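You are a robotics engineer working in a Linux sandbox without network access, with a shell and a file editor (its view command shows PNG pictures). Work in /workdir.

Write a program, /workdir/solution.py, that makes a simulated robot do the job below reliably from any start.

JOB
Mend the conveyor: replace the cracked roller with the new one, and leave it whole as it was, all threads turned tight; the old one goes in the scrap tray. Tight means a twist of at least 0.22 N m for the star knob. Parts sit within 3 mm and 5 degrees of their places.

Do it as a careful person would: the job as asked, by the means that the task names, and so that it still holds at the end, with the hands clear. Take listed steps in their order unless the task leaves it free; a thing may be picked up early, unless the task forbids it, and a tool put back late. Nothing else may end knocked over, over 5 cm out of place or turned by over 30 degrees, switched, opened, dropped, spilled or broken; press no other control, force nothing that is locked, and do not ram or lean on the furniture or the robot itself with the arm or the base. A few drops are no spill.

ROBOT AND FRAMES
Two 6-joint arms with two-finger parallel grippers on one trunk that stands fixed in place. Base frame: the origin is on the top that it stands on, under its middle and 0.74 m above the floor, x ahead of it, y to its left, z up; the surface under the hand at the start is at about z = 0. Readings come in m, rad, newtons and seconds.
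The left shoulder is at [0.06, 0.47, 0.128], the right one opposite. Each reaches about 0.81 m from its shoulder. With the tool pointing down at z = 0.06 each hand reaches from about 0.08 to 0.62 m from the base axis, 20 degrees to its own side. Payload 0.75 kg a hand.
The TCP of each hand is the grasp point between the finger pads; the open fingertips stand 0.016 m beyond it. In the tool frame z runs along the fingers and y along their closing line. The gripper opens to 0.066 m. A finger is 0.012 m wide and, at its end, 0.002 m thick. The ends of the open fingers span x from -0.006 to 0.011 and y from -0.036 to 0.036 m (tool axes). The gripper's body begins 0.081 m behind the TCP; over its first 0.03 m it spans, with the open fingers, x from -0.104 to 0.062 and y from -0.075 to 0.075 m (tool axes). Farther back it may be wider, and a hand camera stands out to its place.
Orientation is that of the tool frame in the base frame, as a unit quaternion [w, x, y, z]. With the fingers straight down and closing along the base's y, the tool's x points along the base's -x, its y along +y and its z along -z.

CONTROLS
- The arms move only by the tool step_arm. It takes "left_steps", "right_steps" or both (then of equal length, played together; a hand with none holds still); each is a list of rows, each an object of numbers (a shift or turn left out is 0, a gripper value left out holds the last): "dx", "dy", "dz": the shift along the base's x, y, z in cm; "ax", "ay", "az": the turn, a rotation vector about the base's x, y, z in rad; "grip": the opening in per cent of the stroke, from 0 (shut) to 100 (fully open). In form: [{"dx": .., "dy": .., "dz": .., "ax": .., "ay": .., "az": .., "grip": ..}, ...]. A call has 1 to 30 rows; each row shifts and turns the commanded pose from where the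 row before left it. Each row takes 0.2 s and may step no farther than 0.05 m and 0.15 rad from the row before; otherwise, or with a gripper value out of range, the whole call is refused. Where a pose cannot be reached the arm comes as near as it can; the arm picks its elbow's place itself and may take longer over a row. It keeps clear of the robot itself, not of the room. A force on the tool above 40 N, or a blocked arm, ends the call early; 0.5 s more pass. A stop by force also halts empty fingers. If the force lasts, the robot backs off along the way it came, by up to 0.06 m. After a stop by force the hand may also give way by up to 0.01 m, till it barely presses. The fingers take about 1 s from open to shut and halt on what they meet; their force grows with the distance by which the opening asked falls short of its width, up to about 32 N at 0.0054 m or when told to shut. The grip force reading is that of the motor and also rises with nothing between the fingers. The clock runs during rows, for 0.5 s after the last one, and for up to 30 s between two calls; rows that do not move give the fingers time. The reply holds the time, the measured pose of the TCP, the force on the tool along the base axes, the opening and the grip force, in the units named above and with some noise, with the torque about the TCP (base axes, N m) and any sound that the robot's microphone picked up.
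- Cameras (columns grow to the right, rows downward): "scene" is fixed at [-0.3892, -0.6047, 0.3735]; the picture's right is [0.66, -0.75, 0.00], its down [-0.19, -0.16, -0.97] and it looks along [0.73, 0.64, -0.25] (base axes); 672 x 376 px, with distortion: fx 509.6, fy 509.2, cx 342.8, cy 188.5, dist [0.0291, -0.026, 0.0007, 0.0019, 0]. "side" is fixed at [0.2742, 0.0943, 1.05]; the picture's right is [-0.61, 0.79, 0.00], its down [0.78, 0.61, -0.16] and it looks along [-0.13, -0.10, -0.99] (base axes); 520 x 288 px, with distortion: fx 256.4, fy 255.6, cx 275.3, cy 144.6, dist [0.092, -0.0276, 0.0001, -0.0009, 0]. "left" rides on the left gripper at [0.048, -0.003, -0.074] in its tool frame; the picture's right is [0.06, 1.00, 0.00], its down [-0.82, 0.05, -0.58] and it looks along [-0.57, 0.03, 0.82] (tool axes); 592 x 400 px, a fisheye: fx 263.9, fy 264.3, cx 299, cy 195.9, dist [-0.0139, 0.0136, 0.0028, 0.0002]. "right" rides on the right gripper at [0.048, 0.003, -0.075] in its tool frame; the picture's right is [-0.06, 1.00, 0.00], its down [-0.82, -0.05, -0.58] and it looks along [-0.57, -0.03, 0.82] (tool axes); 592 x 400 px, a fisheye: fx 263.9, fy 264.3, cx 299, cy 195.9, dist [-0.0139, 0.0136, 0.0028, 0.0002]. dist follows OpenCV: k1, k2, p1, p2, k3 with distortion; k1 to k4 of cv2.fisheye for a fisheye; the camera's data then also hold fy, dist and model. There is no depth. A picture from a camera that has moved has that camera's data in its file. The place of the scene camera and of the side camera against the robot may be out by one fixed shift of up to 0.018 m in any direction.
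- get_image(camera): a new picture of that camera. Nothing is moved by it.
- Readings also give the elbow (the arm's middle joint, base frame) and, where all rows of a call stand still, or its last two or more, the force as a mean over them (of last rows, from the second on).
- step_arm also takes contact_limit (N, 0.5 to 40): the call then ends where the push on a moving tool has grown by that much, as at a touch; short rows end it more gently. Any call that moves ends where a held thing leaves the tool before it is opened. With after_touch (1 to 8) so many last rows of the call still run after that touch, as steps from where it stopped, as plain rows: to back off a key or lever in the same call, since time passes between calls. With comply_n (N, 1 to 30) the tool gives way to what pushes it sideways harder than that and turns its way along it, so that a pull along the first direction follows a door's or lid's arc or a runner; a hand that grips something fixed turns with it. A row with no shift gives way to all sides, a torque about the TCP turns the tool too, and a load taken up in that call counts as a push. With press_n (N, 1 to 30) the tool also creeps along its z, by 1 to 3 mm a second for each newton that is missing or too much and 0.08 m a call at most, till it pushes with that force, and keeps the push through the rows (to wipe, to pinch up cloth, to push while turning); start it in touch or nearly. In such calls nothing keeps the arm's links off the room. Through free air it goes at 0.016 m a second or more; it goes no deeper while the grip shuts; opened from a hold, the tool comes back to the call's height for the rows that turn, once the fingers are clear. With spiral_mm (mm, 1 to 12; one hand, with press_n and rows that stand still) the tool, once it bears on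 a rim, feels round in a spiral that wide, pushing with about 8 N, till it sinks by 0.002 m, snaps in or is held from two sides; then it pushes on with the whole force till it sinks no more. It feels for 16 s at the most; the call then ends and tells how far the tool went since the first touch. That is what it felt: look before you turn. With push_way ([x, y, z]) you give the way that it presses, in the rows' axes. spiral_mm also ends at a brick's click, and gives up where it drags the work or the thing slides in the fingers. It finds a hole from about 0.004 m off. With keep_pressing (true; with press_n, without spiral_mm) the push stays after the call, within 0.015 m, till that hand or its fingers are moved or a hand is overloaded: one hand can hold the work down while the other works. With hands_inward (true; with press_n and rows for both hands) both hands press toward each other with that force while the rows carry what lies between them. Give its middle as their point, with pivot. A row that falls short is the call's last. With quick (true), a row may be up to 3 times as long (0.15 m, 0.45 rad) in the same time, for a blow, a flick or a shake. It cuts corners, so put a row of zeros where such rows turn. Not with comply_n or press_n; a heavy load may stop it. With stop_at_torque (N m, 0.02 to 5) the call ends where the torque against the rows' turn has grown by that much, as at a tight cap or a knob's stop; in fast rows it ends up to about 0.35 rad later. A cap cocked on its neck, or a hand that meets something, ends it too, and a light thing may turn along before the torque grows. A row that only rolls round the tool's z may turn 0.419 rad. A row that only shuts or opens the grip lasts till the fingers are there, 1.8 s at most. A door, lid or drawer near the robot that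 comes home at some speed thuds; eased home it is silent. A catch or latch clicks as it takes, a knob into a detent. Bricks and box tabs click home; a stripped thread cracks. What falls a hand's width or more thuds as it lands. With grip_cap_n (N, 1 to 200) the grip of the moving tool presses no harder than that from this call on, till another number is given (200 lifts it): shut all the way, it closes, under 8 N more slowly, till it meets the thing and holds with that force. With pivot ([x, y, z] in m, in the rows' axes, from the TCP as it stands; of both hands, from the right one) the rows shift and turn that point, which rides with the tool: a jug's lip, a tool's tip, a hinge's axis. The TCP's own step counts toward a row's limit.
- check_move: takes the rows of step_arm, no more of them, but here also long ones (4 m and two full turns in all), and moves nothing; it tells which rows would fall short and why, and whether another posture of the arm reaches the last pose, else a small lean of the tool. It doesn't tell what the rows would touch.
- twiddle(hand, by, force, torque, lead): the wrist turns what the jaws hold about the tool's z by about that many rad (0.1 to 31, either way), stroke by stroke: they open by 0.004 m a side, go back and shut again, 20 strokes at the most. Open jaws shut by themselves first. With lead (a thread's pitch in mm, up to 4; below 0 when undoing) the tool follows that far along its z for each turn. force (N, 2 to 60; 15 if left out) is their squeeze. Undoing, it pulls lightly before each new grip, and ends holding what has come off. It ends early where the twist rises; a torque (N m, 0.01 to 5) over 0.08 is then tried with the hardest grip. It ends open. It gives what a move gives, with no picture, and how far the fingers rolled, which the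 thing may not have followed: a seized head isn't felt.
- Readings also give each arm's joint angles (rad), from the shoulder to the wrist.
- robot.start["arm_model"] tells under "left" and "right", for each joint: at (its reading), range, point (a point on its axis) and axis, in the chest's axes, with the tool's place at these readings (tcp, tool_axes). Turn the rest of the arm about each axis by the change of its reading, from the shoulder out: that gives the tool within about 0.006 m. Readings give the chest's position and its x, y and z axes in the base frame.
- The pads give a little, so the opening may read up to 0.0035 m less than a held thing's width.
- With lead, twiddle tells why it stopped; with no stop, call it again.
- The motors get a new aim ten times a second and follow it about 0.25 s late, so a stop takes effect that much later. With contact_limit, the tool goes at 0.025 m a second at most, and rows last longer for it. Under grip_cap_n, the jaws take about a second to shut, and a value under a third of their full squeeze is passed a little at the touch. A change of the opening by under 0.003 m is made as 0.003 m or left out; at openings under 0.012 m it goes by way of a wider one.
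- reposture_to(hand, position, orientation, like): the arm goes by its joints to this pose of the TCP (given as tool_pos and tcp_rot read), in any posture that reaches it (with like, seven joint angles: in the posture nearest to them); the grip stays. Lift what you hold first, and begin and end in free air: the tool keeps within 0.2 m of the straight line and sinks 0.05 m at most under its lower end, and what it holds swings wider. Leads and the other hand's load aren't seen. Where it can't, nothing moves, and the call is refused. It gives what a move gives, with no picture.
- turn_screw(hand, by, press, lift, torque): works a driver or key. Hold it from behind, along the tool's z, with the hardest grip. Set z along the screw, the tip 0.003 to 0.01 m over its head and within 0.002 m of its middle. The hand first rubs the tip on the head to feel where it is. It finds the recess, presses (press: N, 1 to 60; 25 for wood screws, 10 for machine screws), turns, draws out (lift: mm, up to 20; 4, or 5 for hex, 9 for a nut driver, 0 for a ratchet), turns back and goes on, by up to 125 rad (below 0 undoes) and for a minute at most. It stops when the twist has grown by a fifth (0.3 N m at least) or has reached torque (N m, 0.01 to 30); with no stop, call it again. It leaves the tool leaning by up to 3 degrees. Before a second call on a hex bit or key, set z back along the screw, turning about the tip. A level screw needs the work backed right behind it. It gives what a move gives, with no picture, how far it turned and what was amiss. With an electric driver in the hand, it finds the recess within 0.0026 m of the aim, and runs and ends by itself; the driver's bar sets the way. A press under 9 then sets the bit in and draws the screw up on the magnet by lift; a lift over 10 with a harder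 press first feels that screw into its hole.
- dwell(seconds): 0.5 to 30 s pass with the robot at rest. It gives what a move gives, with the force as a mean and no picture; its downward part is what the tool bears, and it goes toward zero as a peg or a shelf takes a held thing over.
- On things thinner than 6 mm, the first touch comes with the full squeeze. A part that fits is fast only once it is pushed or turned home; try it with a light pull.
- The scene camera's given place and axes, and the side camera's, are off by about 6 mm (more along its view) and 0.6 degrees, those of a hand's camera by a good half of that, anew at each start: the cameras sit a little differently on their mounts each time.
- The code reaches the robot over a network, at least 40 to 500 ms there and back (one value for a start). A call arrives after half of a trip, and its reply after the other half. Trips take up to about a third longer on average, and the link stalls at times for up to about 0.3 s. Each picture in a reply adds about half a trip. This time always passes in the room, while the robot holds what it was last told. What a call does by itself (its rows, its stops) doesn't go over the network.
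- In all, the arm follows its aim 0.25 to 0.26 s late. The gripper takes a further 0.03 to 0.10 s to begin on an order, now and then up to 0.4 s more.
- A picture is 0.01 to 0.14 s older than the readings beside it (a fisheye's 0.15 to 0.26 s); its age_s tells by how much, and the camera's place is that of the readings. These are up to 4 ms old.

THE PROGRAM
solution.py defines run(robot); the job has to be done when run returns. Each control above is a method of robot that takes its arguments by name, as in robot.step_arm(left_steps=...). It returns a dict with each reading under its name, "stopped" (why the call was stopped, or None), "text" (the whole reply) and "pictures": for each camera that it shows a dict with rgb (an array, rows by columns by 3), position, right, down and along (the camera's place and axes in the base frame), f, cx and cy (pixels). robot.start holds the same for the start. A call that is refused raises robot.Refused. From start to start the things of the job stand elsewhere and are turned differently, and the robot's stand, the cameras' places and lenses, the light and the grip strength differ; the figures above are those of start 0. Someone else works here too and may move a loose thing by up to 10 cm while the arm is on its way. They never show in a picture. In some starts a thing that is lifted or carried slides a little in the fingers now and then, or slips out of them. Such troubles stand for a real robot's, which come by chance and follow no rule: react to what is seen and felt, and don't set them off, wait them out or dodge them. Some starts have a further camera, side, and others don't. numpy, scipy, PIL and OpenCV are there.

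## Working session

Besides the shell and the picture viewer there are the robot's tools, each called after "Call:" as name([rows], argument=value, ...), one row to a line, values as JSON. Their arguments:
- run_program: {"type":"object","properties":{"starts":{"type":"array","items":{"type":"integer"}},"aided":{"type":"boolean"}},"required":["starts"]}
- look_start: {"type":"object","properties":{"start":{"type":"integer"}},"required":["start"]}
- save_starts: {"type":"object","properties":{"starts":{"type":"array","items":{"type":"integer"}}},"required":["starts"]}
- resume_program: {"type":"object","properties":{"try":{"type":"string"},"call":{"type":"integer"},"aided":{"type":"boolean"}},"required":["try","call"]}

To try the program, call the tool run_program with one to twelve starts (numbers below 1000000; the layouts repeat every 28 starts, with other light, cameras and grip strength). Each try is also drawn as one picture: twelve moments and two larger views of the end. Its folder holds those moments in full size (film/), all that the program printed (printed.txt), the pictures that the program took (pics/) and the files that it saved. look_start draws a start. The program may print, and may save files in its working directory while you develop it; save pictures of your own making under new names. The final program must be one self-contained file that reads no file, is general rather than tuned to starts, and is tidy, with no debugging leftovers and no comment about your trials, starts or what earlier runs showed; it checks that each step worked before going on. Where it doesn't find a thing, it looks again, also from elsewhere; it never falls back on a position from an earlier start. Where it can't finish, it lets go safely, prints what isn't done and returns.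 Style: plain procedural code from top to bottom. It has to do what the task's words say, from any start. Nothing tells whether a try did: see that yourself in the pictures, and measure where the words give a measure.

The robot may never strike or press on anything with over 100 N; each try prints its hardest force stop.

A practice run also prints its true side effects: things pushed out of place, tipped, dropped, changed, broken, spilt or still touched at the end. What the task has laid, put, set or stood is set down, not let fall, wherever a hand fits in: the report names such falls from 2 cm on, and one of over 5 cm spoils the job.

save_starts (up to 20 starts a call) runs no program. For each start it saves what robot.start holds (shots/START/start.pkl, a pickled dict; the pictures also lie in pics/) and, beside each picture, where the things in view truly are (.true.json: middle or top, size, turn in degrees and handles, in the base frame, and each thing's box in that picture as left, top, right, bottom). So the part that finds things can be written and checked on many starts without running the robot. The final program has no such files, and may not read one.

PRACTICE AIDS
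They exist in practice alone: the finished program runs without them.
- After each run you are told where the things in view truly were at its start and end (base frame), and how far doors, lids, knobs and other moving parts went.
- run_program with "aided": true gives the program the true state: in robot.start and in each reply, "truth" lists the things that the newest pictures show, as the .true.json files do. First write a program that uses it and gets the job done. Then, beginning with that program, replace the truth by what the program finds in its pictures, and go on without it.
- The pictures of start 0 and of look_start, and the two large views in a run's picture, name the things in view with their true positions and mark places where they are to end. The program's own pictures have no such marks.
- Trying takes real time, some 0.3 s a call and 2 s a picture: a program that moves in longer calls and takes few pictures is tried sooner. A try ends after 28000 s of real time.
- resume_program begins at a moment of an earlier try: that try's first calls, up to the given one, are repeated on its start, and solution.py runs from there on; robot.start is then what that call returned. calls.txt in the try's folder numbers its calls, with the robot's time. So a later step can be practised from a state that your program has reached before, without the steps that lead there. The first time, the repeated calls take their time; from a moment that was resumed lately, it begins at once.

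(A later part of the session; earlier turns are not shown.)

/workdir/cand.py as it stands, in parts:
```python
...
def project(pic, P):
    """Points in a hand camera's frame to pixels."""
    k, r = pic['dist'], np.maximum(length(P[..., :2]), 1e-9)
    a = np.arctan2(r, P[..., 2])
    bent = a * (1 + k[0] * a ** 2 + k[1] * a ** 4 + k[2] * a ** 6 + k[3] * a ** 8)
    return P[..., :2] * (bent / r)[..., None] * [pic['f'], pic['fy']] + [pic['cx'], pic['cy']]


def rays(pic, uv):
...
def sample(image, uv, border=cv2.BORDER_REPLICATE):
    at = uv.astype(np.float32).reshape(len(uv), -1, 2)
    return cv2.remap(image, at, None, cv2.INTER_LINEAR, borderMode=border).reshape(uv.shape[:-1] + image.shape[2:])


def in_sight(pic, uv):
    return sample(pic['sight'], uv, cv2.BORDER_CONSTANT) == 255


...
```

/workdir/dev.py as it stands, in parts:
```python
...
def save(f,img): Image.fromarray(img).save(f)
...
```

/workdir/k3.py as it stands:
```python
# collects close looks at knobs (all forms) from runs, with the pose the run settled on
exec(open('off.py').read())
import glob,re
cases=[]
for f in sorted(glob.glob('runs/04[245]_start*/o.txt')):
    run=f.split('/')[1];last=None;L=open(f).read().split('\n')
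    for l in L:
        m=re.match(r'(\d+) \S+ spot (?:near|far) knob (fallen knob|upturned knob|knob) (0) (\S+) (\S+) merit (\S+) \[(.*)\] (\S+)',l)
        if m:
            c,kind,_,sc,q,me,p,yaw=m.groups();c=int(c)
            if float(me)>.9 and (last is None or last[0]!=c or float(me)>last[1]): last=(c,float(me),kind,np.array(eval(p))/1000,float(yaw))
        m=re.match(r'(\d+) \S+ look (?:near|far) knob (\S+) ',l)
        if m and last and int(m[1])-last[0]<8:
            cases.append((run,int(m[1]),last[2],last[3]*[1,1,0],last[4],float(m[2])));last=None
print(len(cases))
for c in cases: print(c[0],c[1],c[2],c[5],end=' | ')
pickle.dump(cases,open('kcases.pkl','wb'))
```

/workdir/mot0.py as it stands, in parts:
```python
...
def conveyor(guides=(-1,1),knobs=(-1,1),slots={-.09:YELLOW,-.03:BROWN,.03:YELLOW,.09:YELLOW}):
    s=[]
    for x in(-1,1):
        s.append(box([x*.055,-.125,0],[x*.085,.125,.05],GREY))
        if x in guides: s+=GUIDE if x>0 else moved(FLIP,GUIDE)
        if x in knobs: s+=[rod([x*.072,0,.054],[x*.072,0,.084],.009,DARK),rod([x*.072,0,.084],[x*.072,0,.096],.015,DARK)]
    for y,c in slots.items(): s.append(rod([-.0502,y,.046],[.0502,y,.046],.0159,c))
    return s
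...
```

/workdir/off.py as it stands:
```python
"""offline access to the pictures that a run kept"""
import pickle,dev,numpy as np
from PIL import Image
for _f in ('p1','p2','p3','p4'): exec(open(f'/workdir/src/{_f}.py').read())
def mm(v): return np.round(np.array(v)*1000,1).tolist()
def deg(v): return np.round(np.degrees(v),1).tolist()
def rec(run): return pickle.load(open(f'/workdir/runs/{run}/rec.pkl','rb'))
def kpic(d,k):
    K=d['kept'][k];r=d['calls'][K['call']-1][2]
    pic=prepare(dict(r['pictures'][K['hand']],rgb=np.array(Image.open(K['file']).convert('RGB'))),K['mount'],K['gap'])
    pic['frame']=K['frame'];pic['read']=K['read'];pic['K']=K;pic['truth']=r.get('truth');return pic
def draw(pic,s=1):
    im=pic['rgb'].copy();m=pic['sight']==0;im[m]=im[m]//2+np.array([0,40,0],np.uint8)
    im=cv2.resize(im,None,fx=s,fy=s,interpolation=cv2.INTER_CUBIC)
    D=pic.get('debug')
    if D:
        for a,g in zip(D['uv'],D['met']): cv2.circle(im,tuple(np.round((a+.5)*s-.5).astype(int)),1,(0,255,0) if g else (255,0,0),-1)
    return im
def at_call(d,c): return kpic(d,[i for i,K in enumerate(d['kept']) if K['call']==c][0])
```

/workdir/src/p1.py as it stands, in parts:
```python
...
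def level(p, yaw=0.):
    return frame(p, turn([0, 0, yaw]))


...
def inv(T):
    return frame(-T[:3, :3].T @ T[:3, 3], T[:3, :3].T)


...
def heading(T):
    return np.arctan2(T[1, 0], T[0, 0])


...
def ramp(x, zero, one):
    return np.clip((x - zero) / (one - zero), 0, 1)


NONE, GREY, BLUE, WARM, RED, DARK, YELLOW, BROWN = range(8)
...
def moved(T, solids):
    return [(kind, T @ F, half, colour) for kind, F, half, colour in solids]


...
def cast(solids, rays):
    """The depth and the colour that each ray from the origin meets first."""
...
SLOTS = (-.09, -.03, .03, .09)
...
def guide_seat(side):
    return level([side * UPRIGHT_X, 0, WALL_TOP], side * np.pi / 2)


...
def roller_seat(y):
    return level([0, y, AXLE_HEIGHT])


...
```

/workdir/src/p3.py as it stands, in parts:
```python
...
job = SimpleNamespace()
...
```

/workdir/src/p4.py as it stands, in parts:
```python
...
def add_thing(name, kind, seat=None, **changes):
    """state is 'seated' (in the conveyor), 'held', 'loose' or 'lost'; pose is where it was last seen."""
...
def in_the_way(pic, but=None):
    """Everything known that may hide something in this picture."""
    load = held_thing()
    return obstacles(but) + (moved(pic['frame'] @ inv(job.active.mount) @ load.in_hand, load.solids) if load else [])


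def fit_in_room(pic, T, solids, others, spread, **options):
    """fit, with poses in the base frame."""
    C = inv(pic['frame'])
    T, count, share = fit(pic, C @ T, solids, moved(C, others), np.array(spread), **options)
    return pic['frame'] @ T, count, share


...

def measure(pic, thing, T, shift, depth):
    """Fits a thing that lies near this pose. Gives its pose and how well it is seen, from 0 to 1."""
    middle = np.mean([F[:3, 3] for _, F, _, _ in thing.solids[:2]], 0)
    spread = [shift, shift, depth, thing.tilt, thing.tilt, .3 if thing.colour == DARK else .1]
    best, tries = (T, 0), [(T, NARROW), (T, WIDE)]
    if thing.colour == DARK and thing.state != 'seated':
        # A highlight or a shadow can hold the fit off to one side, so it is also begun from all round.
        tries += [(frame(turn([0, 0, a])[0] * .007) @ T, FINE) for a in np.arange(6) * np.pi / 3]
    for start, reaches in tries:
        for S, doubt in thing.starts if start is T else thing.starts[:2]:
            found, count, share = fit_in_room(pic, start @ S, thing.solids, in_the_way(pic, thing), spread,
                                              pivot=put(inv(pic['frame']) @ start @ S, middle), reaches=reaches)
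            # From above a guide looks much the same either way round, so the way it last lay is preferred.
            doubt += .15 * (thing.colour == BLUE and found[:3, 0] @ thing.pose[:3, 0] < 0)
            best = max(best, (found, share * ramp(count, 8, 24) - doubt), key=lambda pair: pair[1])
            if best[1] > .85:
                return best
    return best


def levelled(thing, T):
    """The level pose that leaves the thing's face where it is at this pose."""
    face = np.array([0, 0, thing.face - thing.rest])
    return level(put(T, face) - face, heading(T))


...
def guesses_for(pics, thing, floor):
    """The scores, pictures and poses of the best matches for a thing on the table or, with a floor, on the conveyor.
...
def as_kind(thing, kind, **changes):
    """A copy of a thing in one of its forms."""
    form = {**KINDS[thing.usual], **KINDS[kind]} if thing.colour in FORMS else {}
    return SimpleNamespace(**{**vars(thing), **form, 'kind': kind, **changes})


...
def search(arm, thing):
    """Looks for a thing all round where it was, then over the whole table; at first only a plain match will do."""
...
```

View /workdir/v/k2.png

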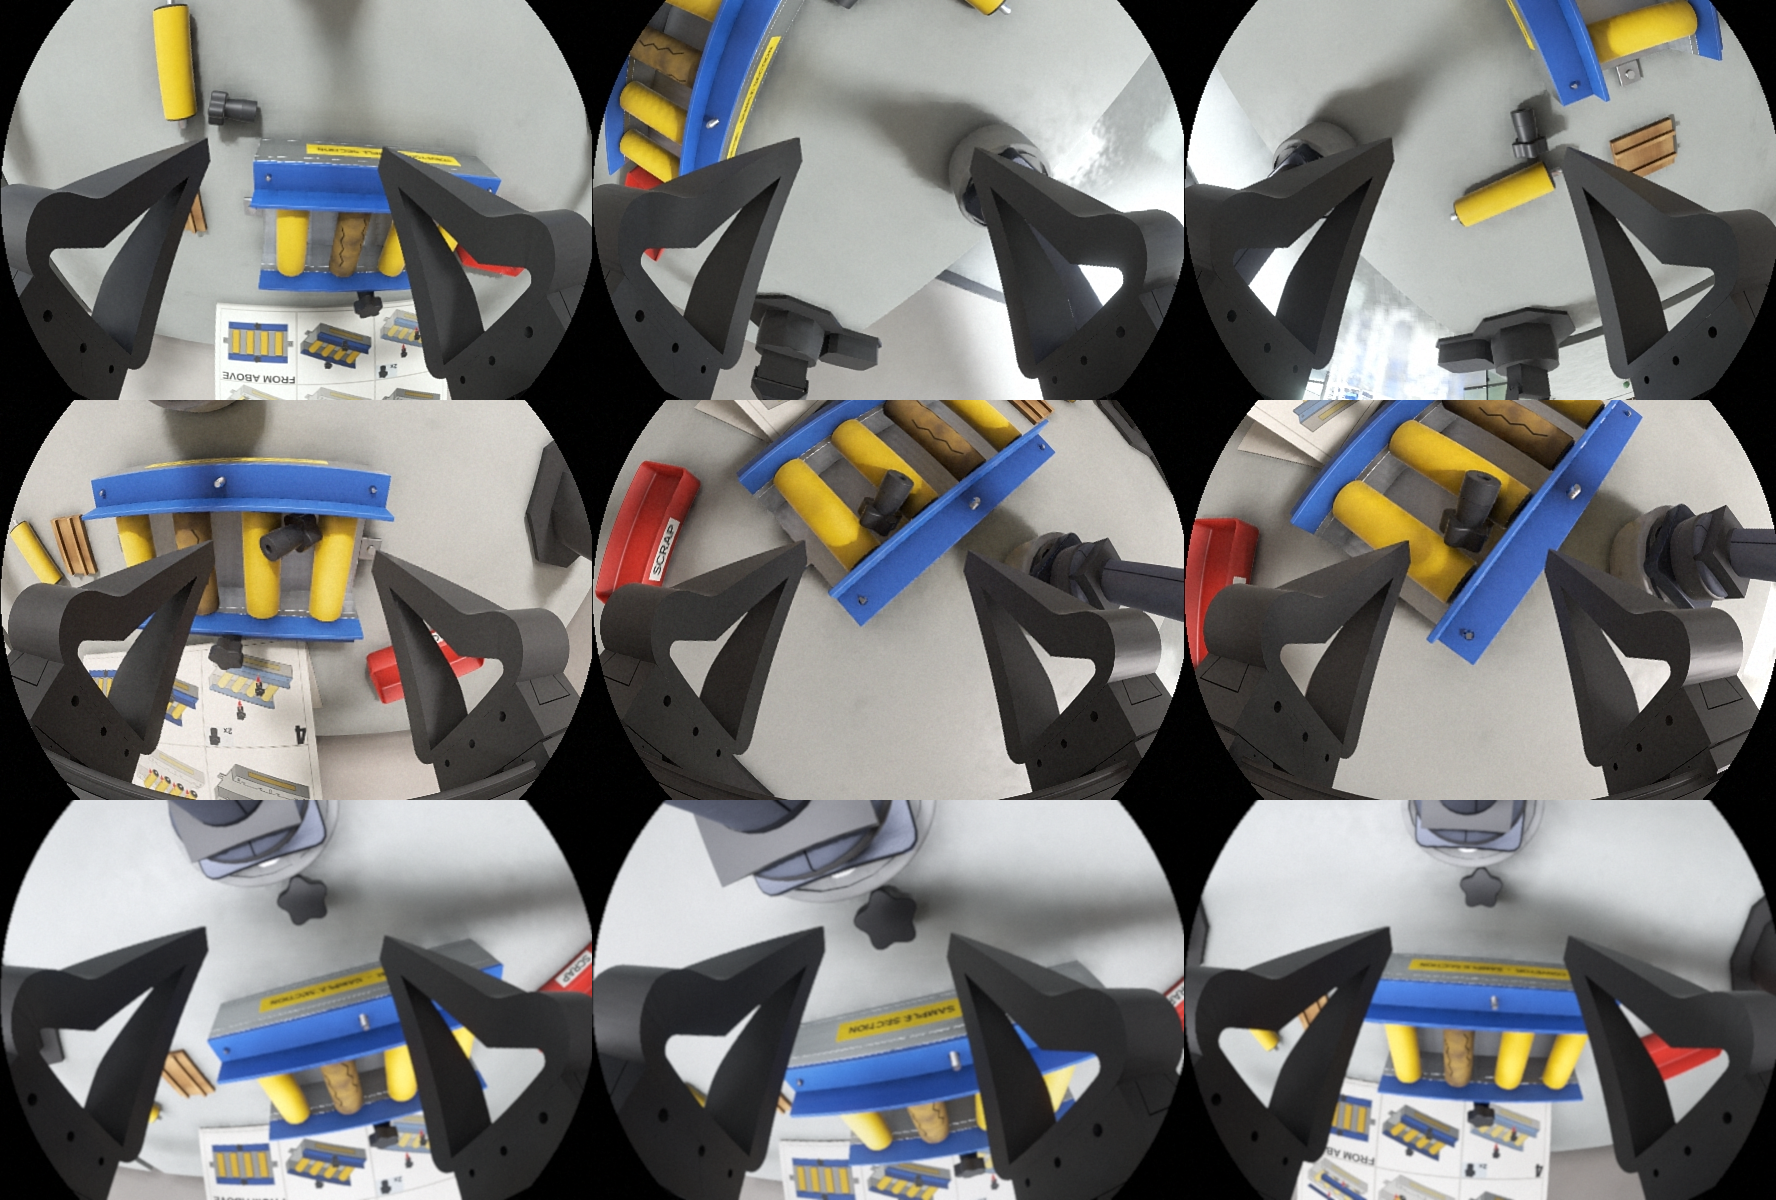

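```bash
cd /workdir && grep "^149 \|^156 " runs/048_start24/o.txt | cut -c1-150 | awk 'NR<9 || /^156/' | head -20; echo; grep -n "" runs/048_start22/o.txt | awk -F'[: ]' '$2>=172 && $2<=212' | grep -v " spot " | cut -c1-190; echo; for f in runs/0[34]*/o.txt; do grep -q INJECT $f || grep -H "has left the fingers" $f; done | cut -c1-120; ls -d runs/0[34]*/o.txt | while read f; do grep -q INJECT $f || echo $f; done | wc -l
```

```text
149 280.7 locate left 393 0.98 [-1.5, -2.5, 2.7] [-1.8, 1.1, -0.3] at [-140.0, -90.3, 173.4] roll -1.3
149 280.7 spot near knob fallen knob 0 0.53 0.32 merit 0.58 [221.9, -65.4, -0.1] 82.0
149 280.7 spot near knob knob 0 0.51 0.12 merit 0.37 [216.7, -65.1, -1.6] 39.8
149 280.7 spot near knob upturned knob 0 0.45 0.14 merit 0.36 [219.9, -58.4, -0.6] 5.1
149 280.7 spot near knob knob 0 0.21 0 merit 0.1 [128.0, 16.0, 0.0] 0.0
149 280.7 spot near knob fallen knob 0 0.19 0 merit 0.09 [128.0, 20.0, 0.0] 180.0
149 280.7 spot near knob upturned knob 0 0.19 0 merit 0.09 [128.0, 16.0, 0.0] 0.0
149 280.7 spot near knob knob 0.054 0.16 0 merit 0.08 [272.0, 56.0, 54.0] 0.0
156 341.0 locate left 151 0.91 [-1.7, -1.8, 3.7] [-1.9, 1.8, -0.6] at [-138.8, -92.7, 171.6] roll 0.8
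156 341.0 spot near knob fallen knob 0 0.62 0.35 merit 0.64 [224.3, -60.1, -3.5] 73.6
156 341.0 spot near knob knob 0 0.56 0.41 merit 0.69 [227.2, -53.5, 0.5] 45.8
156 341.0 spot near knob upturned knob 0 0.52 0.5 merit 0.74 [225.8, -58.0, 3.3] -5.4
156 341.0 spot near knob fallen knob 0 0.33 0.14 merit 0.27 [46.5, 36.1, 5.0] 96.3
156 341.0 spot near knob knob 0 0.29 0.02 merit 0.15 [63.7, 36.3, 2.8] -9.3
156 341.0 spot near knob upturned knob 0 0.28 0.28 merit 0.42 [51.8, 40.6, 0.9] 57.7
156 341.0 spot near knob fallen knob 0.054 0.24 0.25 merit 0.37 [230.3, -42.4, 53.5] 165.0
156 341.0 spot near knob hanging knob 0.023 0.19 0.47 merit 0.56 [226.3, -45.2, 25.3] -9.7
156 341.0 spot near knob fallen knob 0 0.17 0.02 merit 0.11 [235.5, 16.1, -0.2] -91.5
156 341.0 spot near knob upturned knob 0 0.16 0.01 merit 0.08 [232.4, 28.1, 1.1] 35.5
156 341.0 spot near knob knob 0 0.16 0 merit 0.08 [228.0, 36.0, 0.0] 0.0

213:172 406.4 choose 0 of 5 cost 0.18 room -3.2 stretch 482.7 lean [0.0, 0.0]
214:173 407.3 travel left cost 0.0 [[337.6, 380.6, 270.1], [76.0, 9.9, 131.0]]
215:175 411.0 locate left 335 0.82 [-1.0, 3.3, 2.6] [-1.9, 1.9, -0.9] at [-164.6, -24.7, 130.7] roll -1.2
216:175 411.0 look near knob 0.96 [-5.0, 8.7, 2.4] [-0.1, -0.2, 1.1] True
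217:175 411.0 choose 0 of 5 cost 0.397 room -8.8 stretch 476.0 lean [0.0, 0.0]
218:177 413.8 travel left cost 1.1 [[71.6, 11.5, 195.0], [70.9, 18.8, 195.0]]
219:181 418.5 locate left 251 0.8 [-2.1, 4.5, 3.6] [-2.0, 2.2, -0.8] at [-166.1, -17.6, 95.5] roll -1.2
220:181 418.5 look near knob 0.9 [-1.1, 0.9, 0.0] [-0.1, 0.0, -0.7] True
221:181 418.5 choose 1 of 5 cost 0.399 room -8.7 stretch 476.2 lean [0.0, 0.0]
222:182 422.6   settle [-1.0, -0.8, 0.2] [-0.0, 0.1, 0.1] 1
223:186 427.1   settle [-0.7, -0.2, -18.6] [0.1, 0.1, 0.0] 2
224:188 429.3   settle [-0.6, -0.5, -18.3] [0.1, 0.1, 0.0] 1
225:188 429.3 TROUBLE the fingers do not get round the near knob
226:191 433.9 choose 4 of 9 cost 0.004 room 27.8 stretch 519.5 lean [0.0, 0.0]
227:192 434.8 travel left cost 0.0 [[72.7, 20.2, 142.3], [69.8, 19.7, 170.0]]
228:194 437.1 locate left 505 0.87 [-0.9, 3.4, 2.9] [-1.9, 2.0, -1.1] at [-164.8, -19.8, 168.3] roll -1.6
250:194 437.1 FOUND near knob knob loose [-165.8, -18.7, 0.0] [([0.302, 0.029, 0.075], 0), ([0.065, 0.011, 0.021], 0)]
251:194 437.1 choose 0 of 5 cost 0.473 room -10.7 stretch 475.4 lean [0.0, 0.0]
252:195 467.4 travel left cost 0.0 [[70.8, 17.0, 173.5], [70.4, 18.8, 131.0]]
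253:197 468.9 locate left 331 0.8 [-1.5, 4.2, 3.1] [-2.1, 2.1, -1.0] at [-166.6, -16.9, 131.2] roll -1.2
254:197 468.9 look near knob 0.96 [0.1, 0.8, 2.8] [-0.0, -0.1, 1.0] True
255:197 468.9 choose 0 of 5 cost 0.45 room -10.1 stretch 476.4 lean [0.0, 0.0]
256:199 471.7 travel left cost 1.2 [[69.6, 20.7, 210.0], [70.4, 19.6, 210.0]]
257:203 476.5 locate left 267 0.81 [-2.2, 5.2, 3.7] [-2.2, 2.2, -0.9] at [-166.6, -17.0, 101.7] roll -1.2
258:203 476.5 look near knob 0.96 [-0.8, 0.8, -0.0] [-0.0, -0.0, 0.0] True
259:203 476.5 choose 1 of 5 cost 0.477 room -8.2 stretch 476.8 lean [0.0, 0.0]
260:206 483.0   settle [0.7, 0.5, -0.5] [0.1, -0.0, 0.2] 2
261:210 487.5   settle [0.3, 2.3, -18.9] [0.6, 0.0, 0.2] 2
262:212 490.0   settle [-0.2, 2.0, -18.4] [0.5, 0.1, -0.1] 1
263:212 490.0 TROUBLE the fingers do not get round the near knob

runs/032_start144/o.txt:168 332.5 TROUBLE the far guide has left the fingers
runs/032_start146/o.txt:357 645.7 TROUBLE the far guide has left the fingers
runs/036_start172/o.txt:64 140.1 TROUBLE the near knob has left the fingers
runs/036_start172/o.txt:440 733.4 TROUBLE the near knob has left the fingers
runs/036_start174/o.txt:131 258.3 TROUBLE the far knob has left the fingers
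runs/036_start177/o.txt:172 343.7 TROUBLE the far guide has left the fingers
runs/039_start183/o.txt:304 502.7 TROUBLE the near guide has left the fingers
runs/039_start187/o.txt:181 328.5 TROUBLE the far guide has left the fingers
runs/039_start187/o.txt:334 575.9 TROUBLE the near guide has left the fingers
runs/039_start189/o.txt:138 261.5 TROUBLE the near guide has left the fingers
runs/041_start2/o.txt:39 710.0 TROUBLE the near guide has left the fingers
runs/044_start197/o.txt:390 671.1 TROUBLE the near knob has left the fingers
runs/044_start201/o.txt:134 262.9 TROUBLE the near guide has left the fingers
53
```

```bash
cd /workdir && cat > k6.py <<'E'
exec(open('off.py').read())
d=rec('048_start24')
job.conveyor=level([.330,.080,0]);job.things=[];job.active=None
import re
l=[l for l in open('runs/048_start24/o.txt') if ' error ' in l][0];m=re.search(r'\[([^\[]*)\] (\S+)$',l.strip());job.conveyor=level(np.array(eval(m[1]))/1000,np.radians(float(m[2])))
for side in (-1,1): add_thing('g','guide',job.conveyor@guide_seat(side))
for y in SLOTS: add_thing('r','roller',job.conveyor@roller_seat(y))
k=add_thing('knob','knob');k.pose=job.conveyor@level([-.14,-.09,.06]);ims=[]
r=add_thing('nr','roller');r.pose=level([.1678,-.1038,.016],.02)
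for st in ('loose','lost'):
  r.state=st
  for c in (149,156):
    pic=at_call(d,c);f=as_kind(k,'fallen knob')
    G=guesses_for([pic],f,0);print(st,c,[(round(float(g[0]),2),mm(g[2][:2,3]),deg(heading(g[2]))) for g in G])
    T,q=measure(pic,f,G[0][2],.008,.012);print(q,mm(T[:3,3]),deg(heading(T)))
    fit_in_room(pic,T,f.solids,in_the_way(pic),np.full(6,1e-5),reaches=(2,))
    D=pic['debug'];S=4;c0=np.round(D['uv'].mean(0)).astype(int);x0,y0=max(c0[0]-50,0),max(c0[1]-50,0)
    a=cv2.resize(pic['rgb'][y0:y0+100,x0:x0+100],None,fx=S,fy=S,interpolation=cv2.INTER_CUBIC)
    for u,s,m in zip(D['uv'],D['seen'],D['met']): cv2.circle(a,tuple(np.round((u-[x0,y0]+.5)*S).astype(int)),2,(0,255,0) if m else (255,0,0),-1)
    ims.append(a)
Image.fromarray(np.hstack(ims)).save('v/k1.png')
E
python3 k6.py
```

```text
loose 149 [(0.53, [224.0, -60.0], 80.0), (0.38, [508.0, 120.0], 20.0), (0.21, [548.0, 136.0], 80.0), (0.19, [132.0, 20.0], 180.0)]
0.3466666666666667 [229.5, -62.9, -0.4] -101.3
loose 156 [(0.63, [224.0, -60.0], 80.0), (0.34, [56.0, 32.0], 100.0), (0.16, [232.0, 28.0], -100.0), (0.12, [112.0, 16.0], 60.0)]
0.35348360655737704 [223.2, -58.8, -2.9] 73.5
lost 149 [(0.45, [224.0, -60.0], 100.0), (0.38, [508.0, 120.0], 20.0), (0.21, [548.0, 136.0], 80.0), (0.19, [224.0, -100.0], 120.0)]
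0.4117647058823529 [230.1, -66.3, -3.1] -84.4
lost 156 [(0.53, [224.0, -56.0], 80.0), (0.41, [216.0, -96.0], -100.0), (0.34, [56.0, 32.0], 100.0), (0.16, [232.0, 28.0], -100.0)]
0.35348360655737704 [223.1, -58.8, -2.6] 73.6
```

View /workdir/v/k1.png

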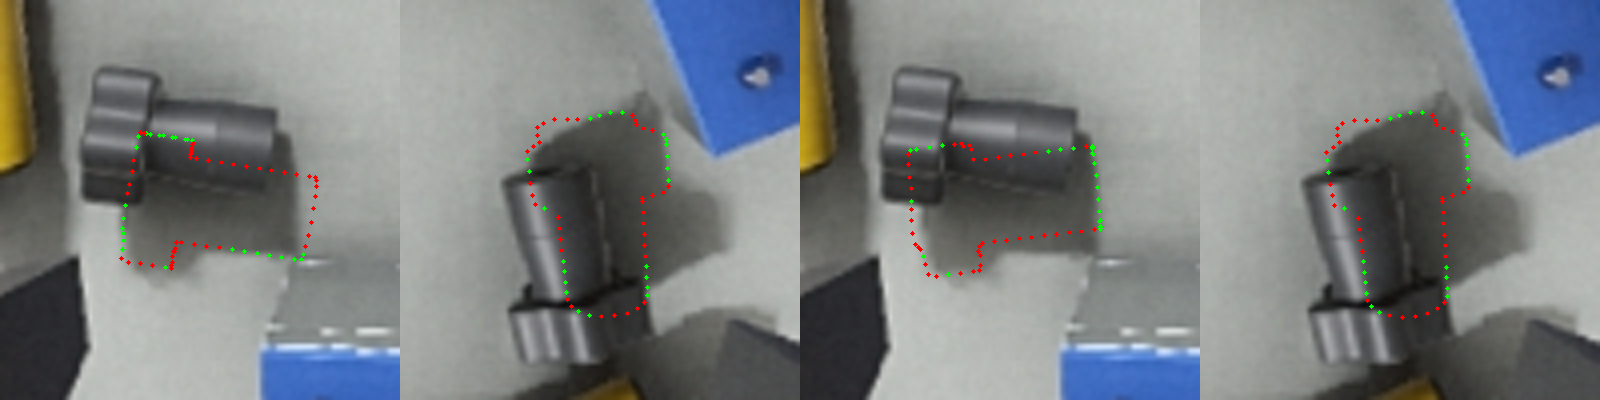

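```bash
cd /workdir && sed -i "s/04\[245\]_start/04[2458]_start/" k3.py && python3 k3.py >/dev/null && cat > k7.py <<'E'
src=open('k4.py').read().split("base=colours")[0];exec(src)
seen={}
for run,c,kind,T0,q,pic,conv in data:
    if q<.75 or seen.get(run,0)>=3: continue
    seen[run]=seen.get(run,0)+1
    job.conveyor=conv;job.things=[];job.active=None;t=as_kind(add_thing('knob','knob'),kind)
    T,q=measure(pic,t,T0,.006,t.depth)
    if q<.75: continue
    C=inv(pic['frame'])@T;u0=project(pic,C[:3,3]+C[:3,2]*.02);uv=(np.mgrid[-70:70,-70:70].reshape(2,-1).T+u0)
    m=(cast(moved(C,t.solids),rays(pic,uv))[1]==DARK).reshape(140,140).astype(np.uint8)
    ins=cv2.erode(m,np.ones((5,5))).ravel()>0;out=(cv2.dilate(m,np.ones((31,31)))>cv2.dilate(m,np.ones((7,7)))).ravel()&in_sight(pic,uv)
    rgb=sample(cv2.GaussianBlur(pic['image'],(0,0),1.2),uv);r,g,b=rgb.T;lum=rgb.max(1)/pic['bright'];rich=(r+g-2*b)/(r+g+2*b+60)
    sh=out&(lum<np.percentile(lum[out],20));lit=out&(lum>np.percentile(lum[out],70))
    f=lambda x:np.round(np.percentile(x,[10,50,90]),3)
    print(run[:3],run[9:],kind[:6].ljust(6),'knob',f(rich[ins]),round(float(np.median(lum[ins])),2),'shadow',f(rich[sh]),round(float(np.median(lum[sh])),2),'lit',round(float(np.median(rich[lit])),3))
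E
python3 k7.py
```

```text
044 192 knob   knob [-0.002 -0.     0.004] 0.31 shadow [0.021 0.023 0.027] 0.47 lit 0.006
044 194 knob   knob [-0.018 -0.014 -0.009] 0.34 shadow [0.004 0.01  0.015] 0.56 lit -0.002
044 197 knob   knob [-0.01  -0.007 -0.003] 0.34 shadow [0.012 0.014 0.019] 0.47 lit 0.0
045 14 fallen knob [-0.018 -0.012  0.02 ] 0.37 shadow [-0.002  0.003  0.008] 0.83 lit -0.005
045 14 knob   knob [-0.012 -0.009 -0.006] 0.36 shadow [0.007 0.009 0.011] 0.58 lit 0.001
045 14 fallen knob [-0.02  -0.014 -0.008] 0.36 shadow [-0.001  0.001  0.005] 0.8 lit -0.003
045 15 fallen knob [-0.025 -0.018  0.002] 0.31 shadow [-0.008  0.003  0.009] 0.55 lit -0.005
045 15 fallen knob [-0.029 -0.023 -0.008] 0.55 shadow [-0.011 -0.011 -0.01 ] 1.01 lit -0.011
045 15 knob   knob [-0.028 -0.027 -0.025] 0.67 shadow [-0.011 -0.007 -0.004] 0.98 lit -0.019
045 16 fallen knob [-0.01   0.     0.035] 0.37 shadow [0.015 0.025 0.038] 0.37 lit 0.001
045 16 fallen knob [-0.012 -0.001  0.037] 0.38 shadow [0.014 0.028 0.043] 0.36 lit 0.001
045 16 fallen knob [-0.007  0.018  0.061] 0.26 shadow [0.021 0.034 0.06 ] 0.34 lit 0.001
045 17 fallen knob [-0.009 -0.002  0.011] 0.24 shadow [0.007 0.011 0.04 ] 0.47 lit -0.001
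045 17 knob   knob [-0.007 -0.005 -0.002] 0.3 shadow [0.01  0.012 0.014] 0.53 lit 0.0
045 17 fallen knob [-0.01   0.004  0.008] 0.22 shadow [0.007 0.023 0.123] 0.54 lit -0.002
045 18 fallen knob [-0.014 -0.007  0.01 ] 0.32 shadow [-0.001  0.003  0.009] 0.83 lit -0.003
045 18 fallen knob [-0.014 -0.005  0.005] 0.23 shadow [0.005 0.009 0.013] 0.74 lit -0.002
045 18 knob   knob [-0.009 -0.005 -0.   ] 0.42 shadow [0.002 0.004 0.007] 0.77 lit -0.003
045 19 fallen knob [-0.009  0.     0.02 ] 0.35 shadow [-0.001  0.004  0.01 ] 0.8 lit -0.008
045 19 knob   knob [-0.018 -0.012 -0.002] 0.32 shadow [0.002 0.007 0.01 ] 0.63 lit -0.007
045 19 knob   knob [-0.012 -0.008 -0.002] 0.38 shadow [0.015 0.02  0.025] 0.47 lit -0.004
045 20 fallen knob [-0.021 -0.015  0.021] 0.42 shadow [0.031 0.035 0.04 ] 0.45 lit -0.001
045 21 fallen knob [-0.012 -0.008  0.001] 0.36 shadow [0.002 0.003 0.004] 0.89 lit -0.001
045 21 knob   knob [-0.004 -0.003 -0.   ] 0.52 shadow [0.004 0.006 0.007] 0.81 lit -0.004
045 21 fallen knob [-0.011 -0.008  0.006] 0.38 shadow [-0.     0.002  0.003] 0.91 lit -0.004
048 14 fallen knob [-0.018 -0.011  0.   ] 0.27 shadow [0.006 0.008 0.011] 0.49 lit -0.001
048 14 knob   knob [-0.012 -0.009 -0.005] 0.32 shadow [0.009 0.011 0.012] 0.49 lit 0.001
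048 14 fallen knob [-0.016 -0.009  0.005] 0.31 shadow [0.008 0.012 0.016] 0.41 lit 0.002
048 15 fallen knob [-0.036 -0.032 -0.027] 0.36 shadow [-0.017 -0.015 -0.013] 0.92 lit -0.025
048 15 knob   knob [-0.029 -0.028 -0.026] 0.62 shadow [-0.017 -0.012 -0.007] 1.0 lit -0.019
048 21 fallen knob [-0.011 -0.003  0.001] 0.28 shadow [0.004 0.006 0.009] 0.81 lit -0.004
048 21 knob   knob [-0.004 -0.003 -0.001] 0.51 shadow [0.003 0.004 0.006] 0.86 lit -0.004
048 21 upturn knob [-0.004 -0.     0.011] 0.58 shadow [-0.004 -0.002  0.   ] 0.94 lit -0.007
048 22 knob   knob [-0.02  -0.017 -0.014] 0.32 shadow [-0.     0.01   0.015] 0.55 lit -0.004
048 22 knob   knob [-0.019 -0.017 -0.014] 0.32 shadow [-0.004  0.008  0.02 ] 0.51 lit 0.001
048 22 knob   knob [-0.02  -0.018 -0.014] 0.32 shadow [-0.004  0.006  0.016] 0.52 lit -0.0
048 23 fallen knob [-0.005  0.015  0.026] 0.14 shadow [0.005 0.012 0.132] 0.52 lit -0.0
048 23 knob   knob [0.004 0.006 0.01 ] 0.41 shadow [0.016 0.019 0.021] 0.64 lit 0.002
048 23 knob   knob [0.001 0.002 0.007] 0.46 shadow [0.01  0.012 0.016] 0.59 lit -0.002
048 25 fallen knob [-0.017 -0.012  0.   ] 0.34 shadow [-0.003 -0.002 -0.001] 0.85 lit -0.002
048 25 knob   knob [-0.015 -0.013 -0.008] 0.36 shadow [0.002 0.004 0.007] 0.69 lit -0.0
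048 25 fallen knob [-0.016 -0.012 -0.006] 0.3 shadow [-0.001  0.002  0.006] 0.48 lit -0.0
```

```bash
cd /workdir && cp old/src_044/p4.py /tmp/p4_044.py && cat > k8.py <<'E'
src=open('k4.py').read().split("base=colours")[0];exec(src)
import time
m0=open('/tmp/p4_044.py').read();m0=m0[m0.index('def measure('):m0.index('def levelled')];multi=measure;exec(m0);single=measure
def unshaded(pic,lo,hi,k):
    r,g,b=cv2.split(cv2.GaussianBlur(pic['image'],(0,0),1))
    gain=1+k*ramp((r+g-2*b)/(r+g+2*b+60),lo,hi)
    return dict(pic,image=pic['image']*gain[...,None])
d=rec('048_start24')
for c in (149,156): data.append(('048_start24',c,'fallen knob',level([.224,-.06,0],1.4),0,at_call(d,c),level([.33,.08,0])))
out={}
for name,(m,a) in {'old':(single,None),'a':(single,(0,.025,1.)),'b':(single,(-.01,.03,1.3)),'c':(single,(.005,.02,.8)),'a+multi':(multi,(0,.025,1.))}.items():
    r=[];t0=time.time()
    for run,c,kind,T0,q,pic,conv in data:
        job.conveyor=conv;job.things=[];job.active=None;t=as_kind(add_thing('knob','knob'),kind)
        T,q=m(unshaded(pic,*a) if a else pic,t,T0,.006,t.depth);r.append(q)
    out[name]=np.array(r);print(name,np.round(np.percentile(r,[5,10,25,50]),2),(out[name]<.55).sum(),len(r),round(time.time()-t0),flush=True)
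for i,(run,c,kind,*_) in enumerate(data):
    if min(o[i] for o in out.values())<.62: print(run,c,kind,[round(float(o[i]),2) for o in out.values()])
E
python3 k8.py
```

```text
old [0.17 0.4  0.8  0.87] 15 112 12
a [0.24 0.52 0.77 0.86] 13 112 13
b [0.25 0.52 0.75 0.84] 13 112 13
c [0.09 0.38 0.77 0.85] 14 112 13
a+multi [0.36 0.6  0.79 0.87] 11 112 28
045_start14 161 upturned knob [0.58, 0.54, 0.3, 0.55, 0.54]
045_start15 234 fallen knob [0.0, 0.0, 0.0, 0.0, 0.0]
045_start15 337 upturned knob [0.39, 0.35, 0.33, 0.35, 0.35]
045_start15 350 upturned knob [0.46, 0.42, 0.46, 0.04, 0.42]
045_start15 356 upturned knob [0.06, 0.08, 0.08, 0.06, 0.08]
045_start15 362 upturned knob [0.13, 0.1, 0.25, 0.08, 0.1]
045_start15 368 upturned knob [0.33, 0.29, 0.33, 0.29, 0.29]
045_start16 389 fallen knob [0.81, 0.67, 0.61, 0.78, 0.68]
045_start17 157 fallen knob [0.85, 0.93, 0.86, 0.07, 0.93]
045_start20 195 fallen knob [0.11, 0.24, 0.6, 0.1, 0.7]
045_start20 285 fallen knob [0.13, 0.63, 0.68, 0.61, 0.66]
045_start20 337 fallen knob [0.21, 0.52, 0.71, 0.5, 0.69]
045_start21 178 knob [0.92, 0.92, 0.52, 0.91, 0.92]
045_start21 539 knob [0.94, 0.94, 0.58, 0.96, 0.94]
048_start20 196 knob [0.39, 0.27, 0.16, 0.37, 0.38]
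048_start21 179 knob [0.92, 0.94, 0.52, 0.92, 0.94]
048_start21 253 upturned knob [0.85, 0.79, 0.0, 0.83, 0.79]
048_start22 290 knob [0.51, 0.6, 0.59, 0.58, 0.6]
048_start24 180 knob [0.0, 0.0, 0.0, 0.0, 0.0]
048_start24 201 fallen knob [0.42, 0.61, 0.59, 0.56, 0.61]
048_start24 149 fallen knob [0.36, 0.16, 0.76, 0.19, 0.43]
048_start24 156 fallen knob [0.32, 0.24, 0.24, 0.21, 0.42]
```

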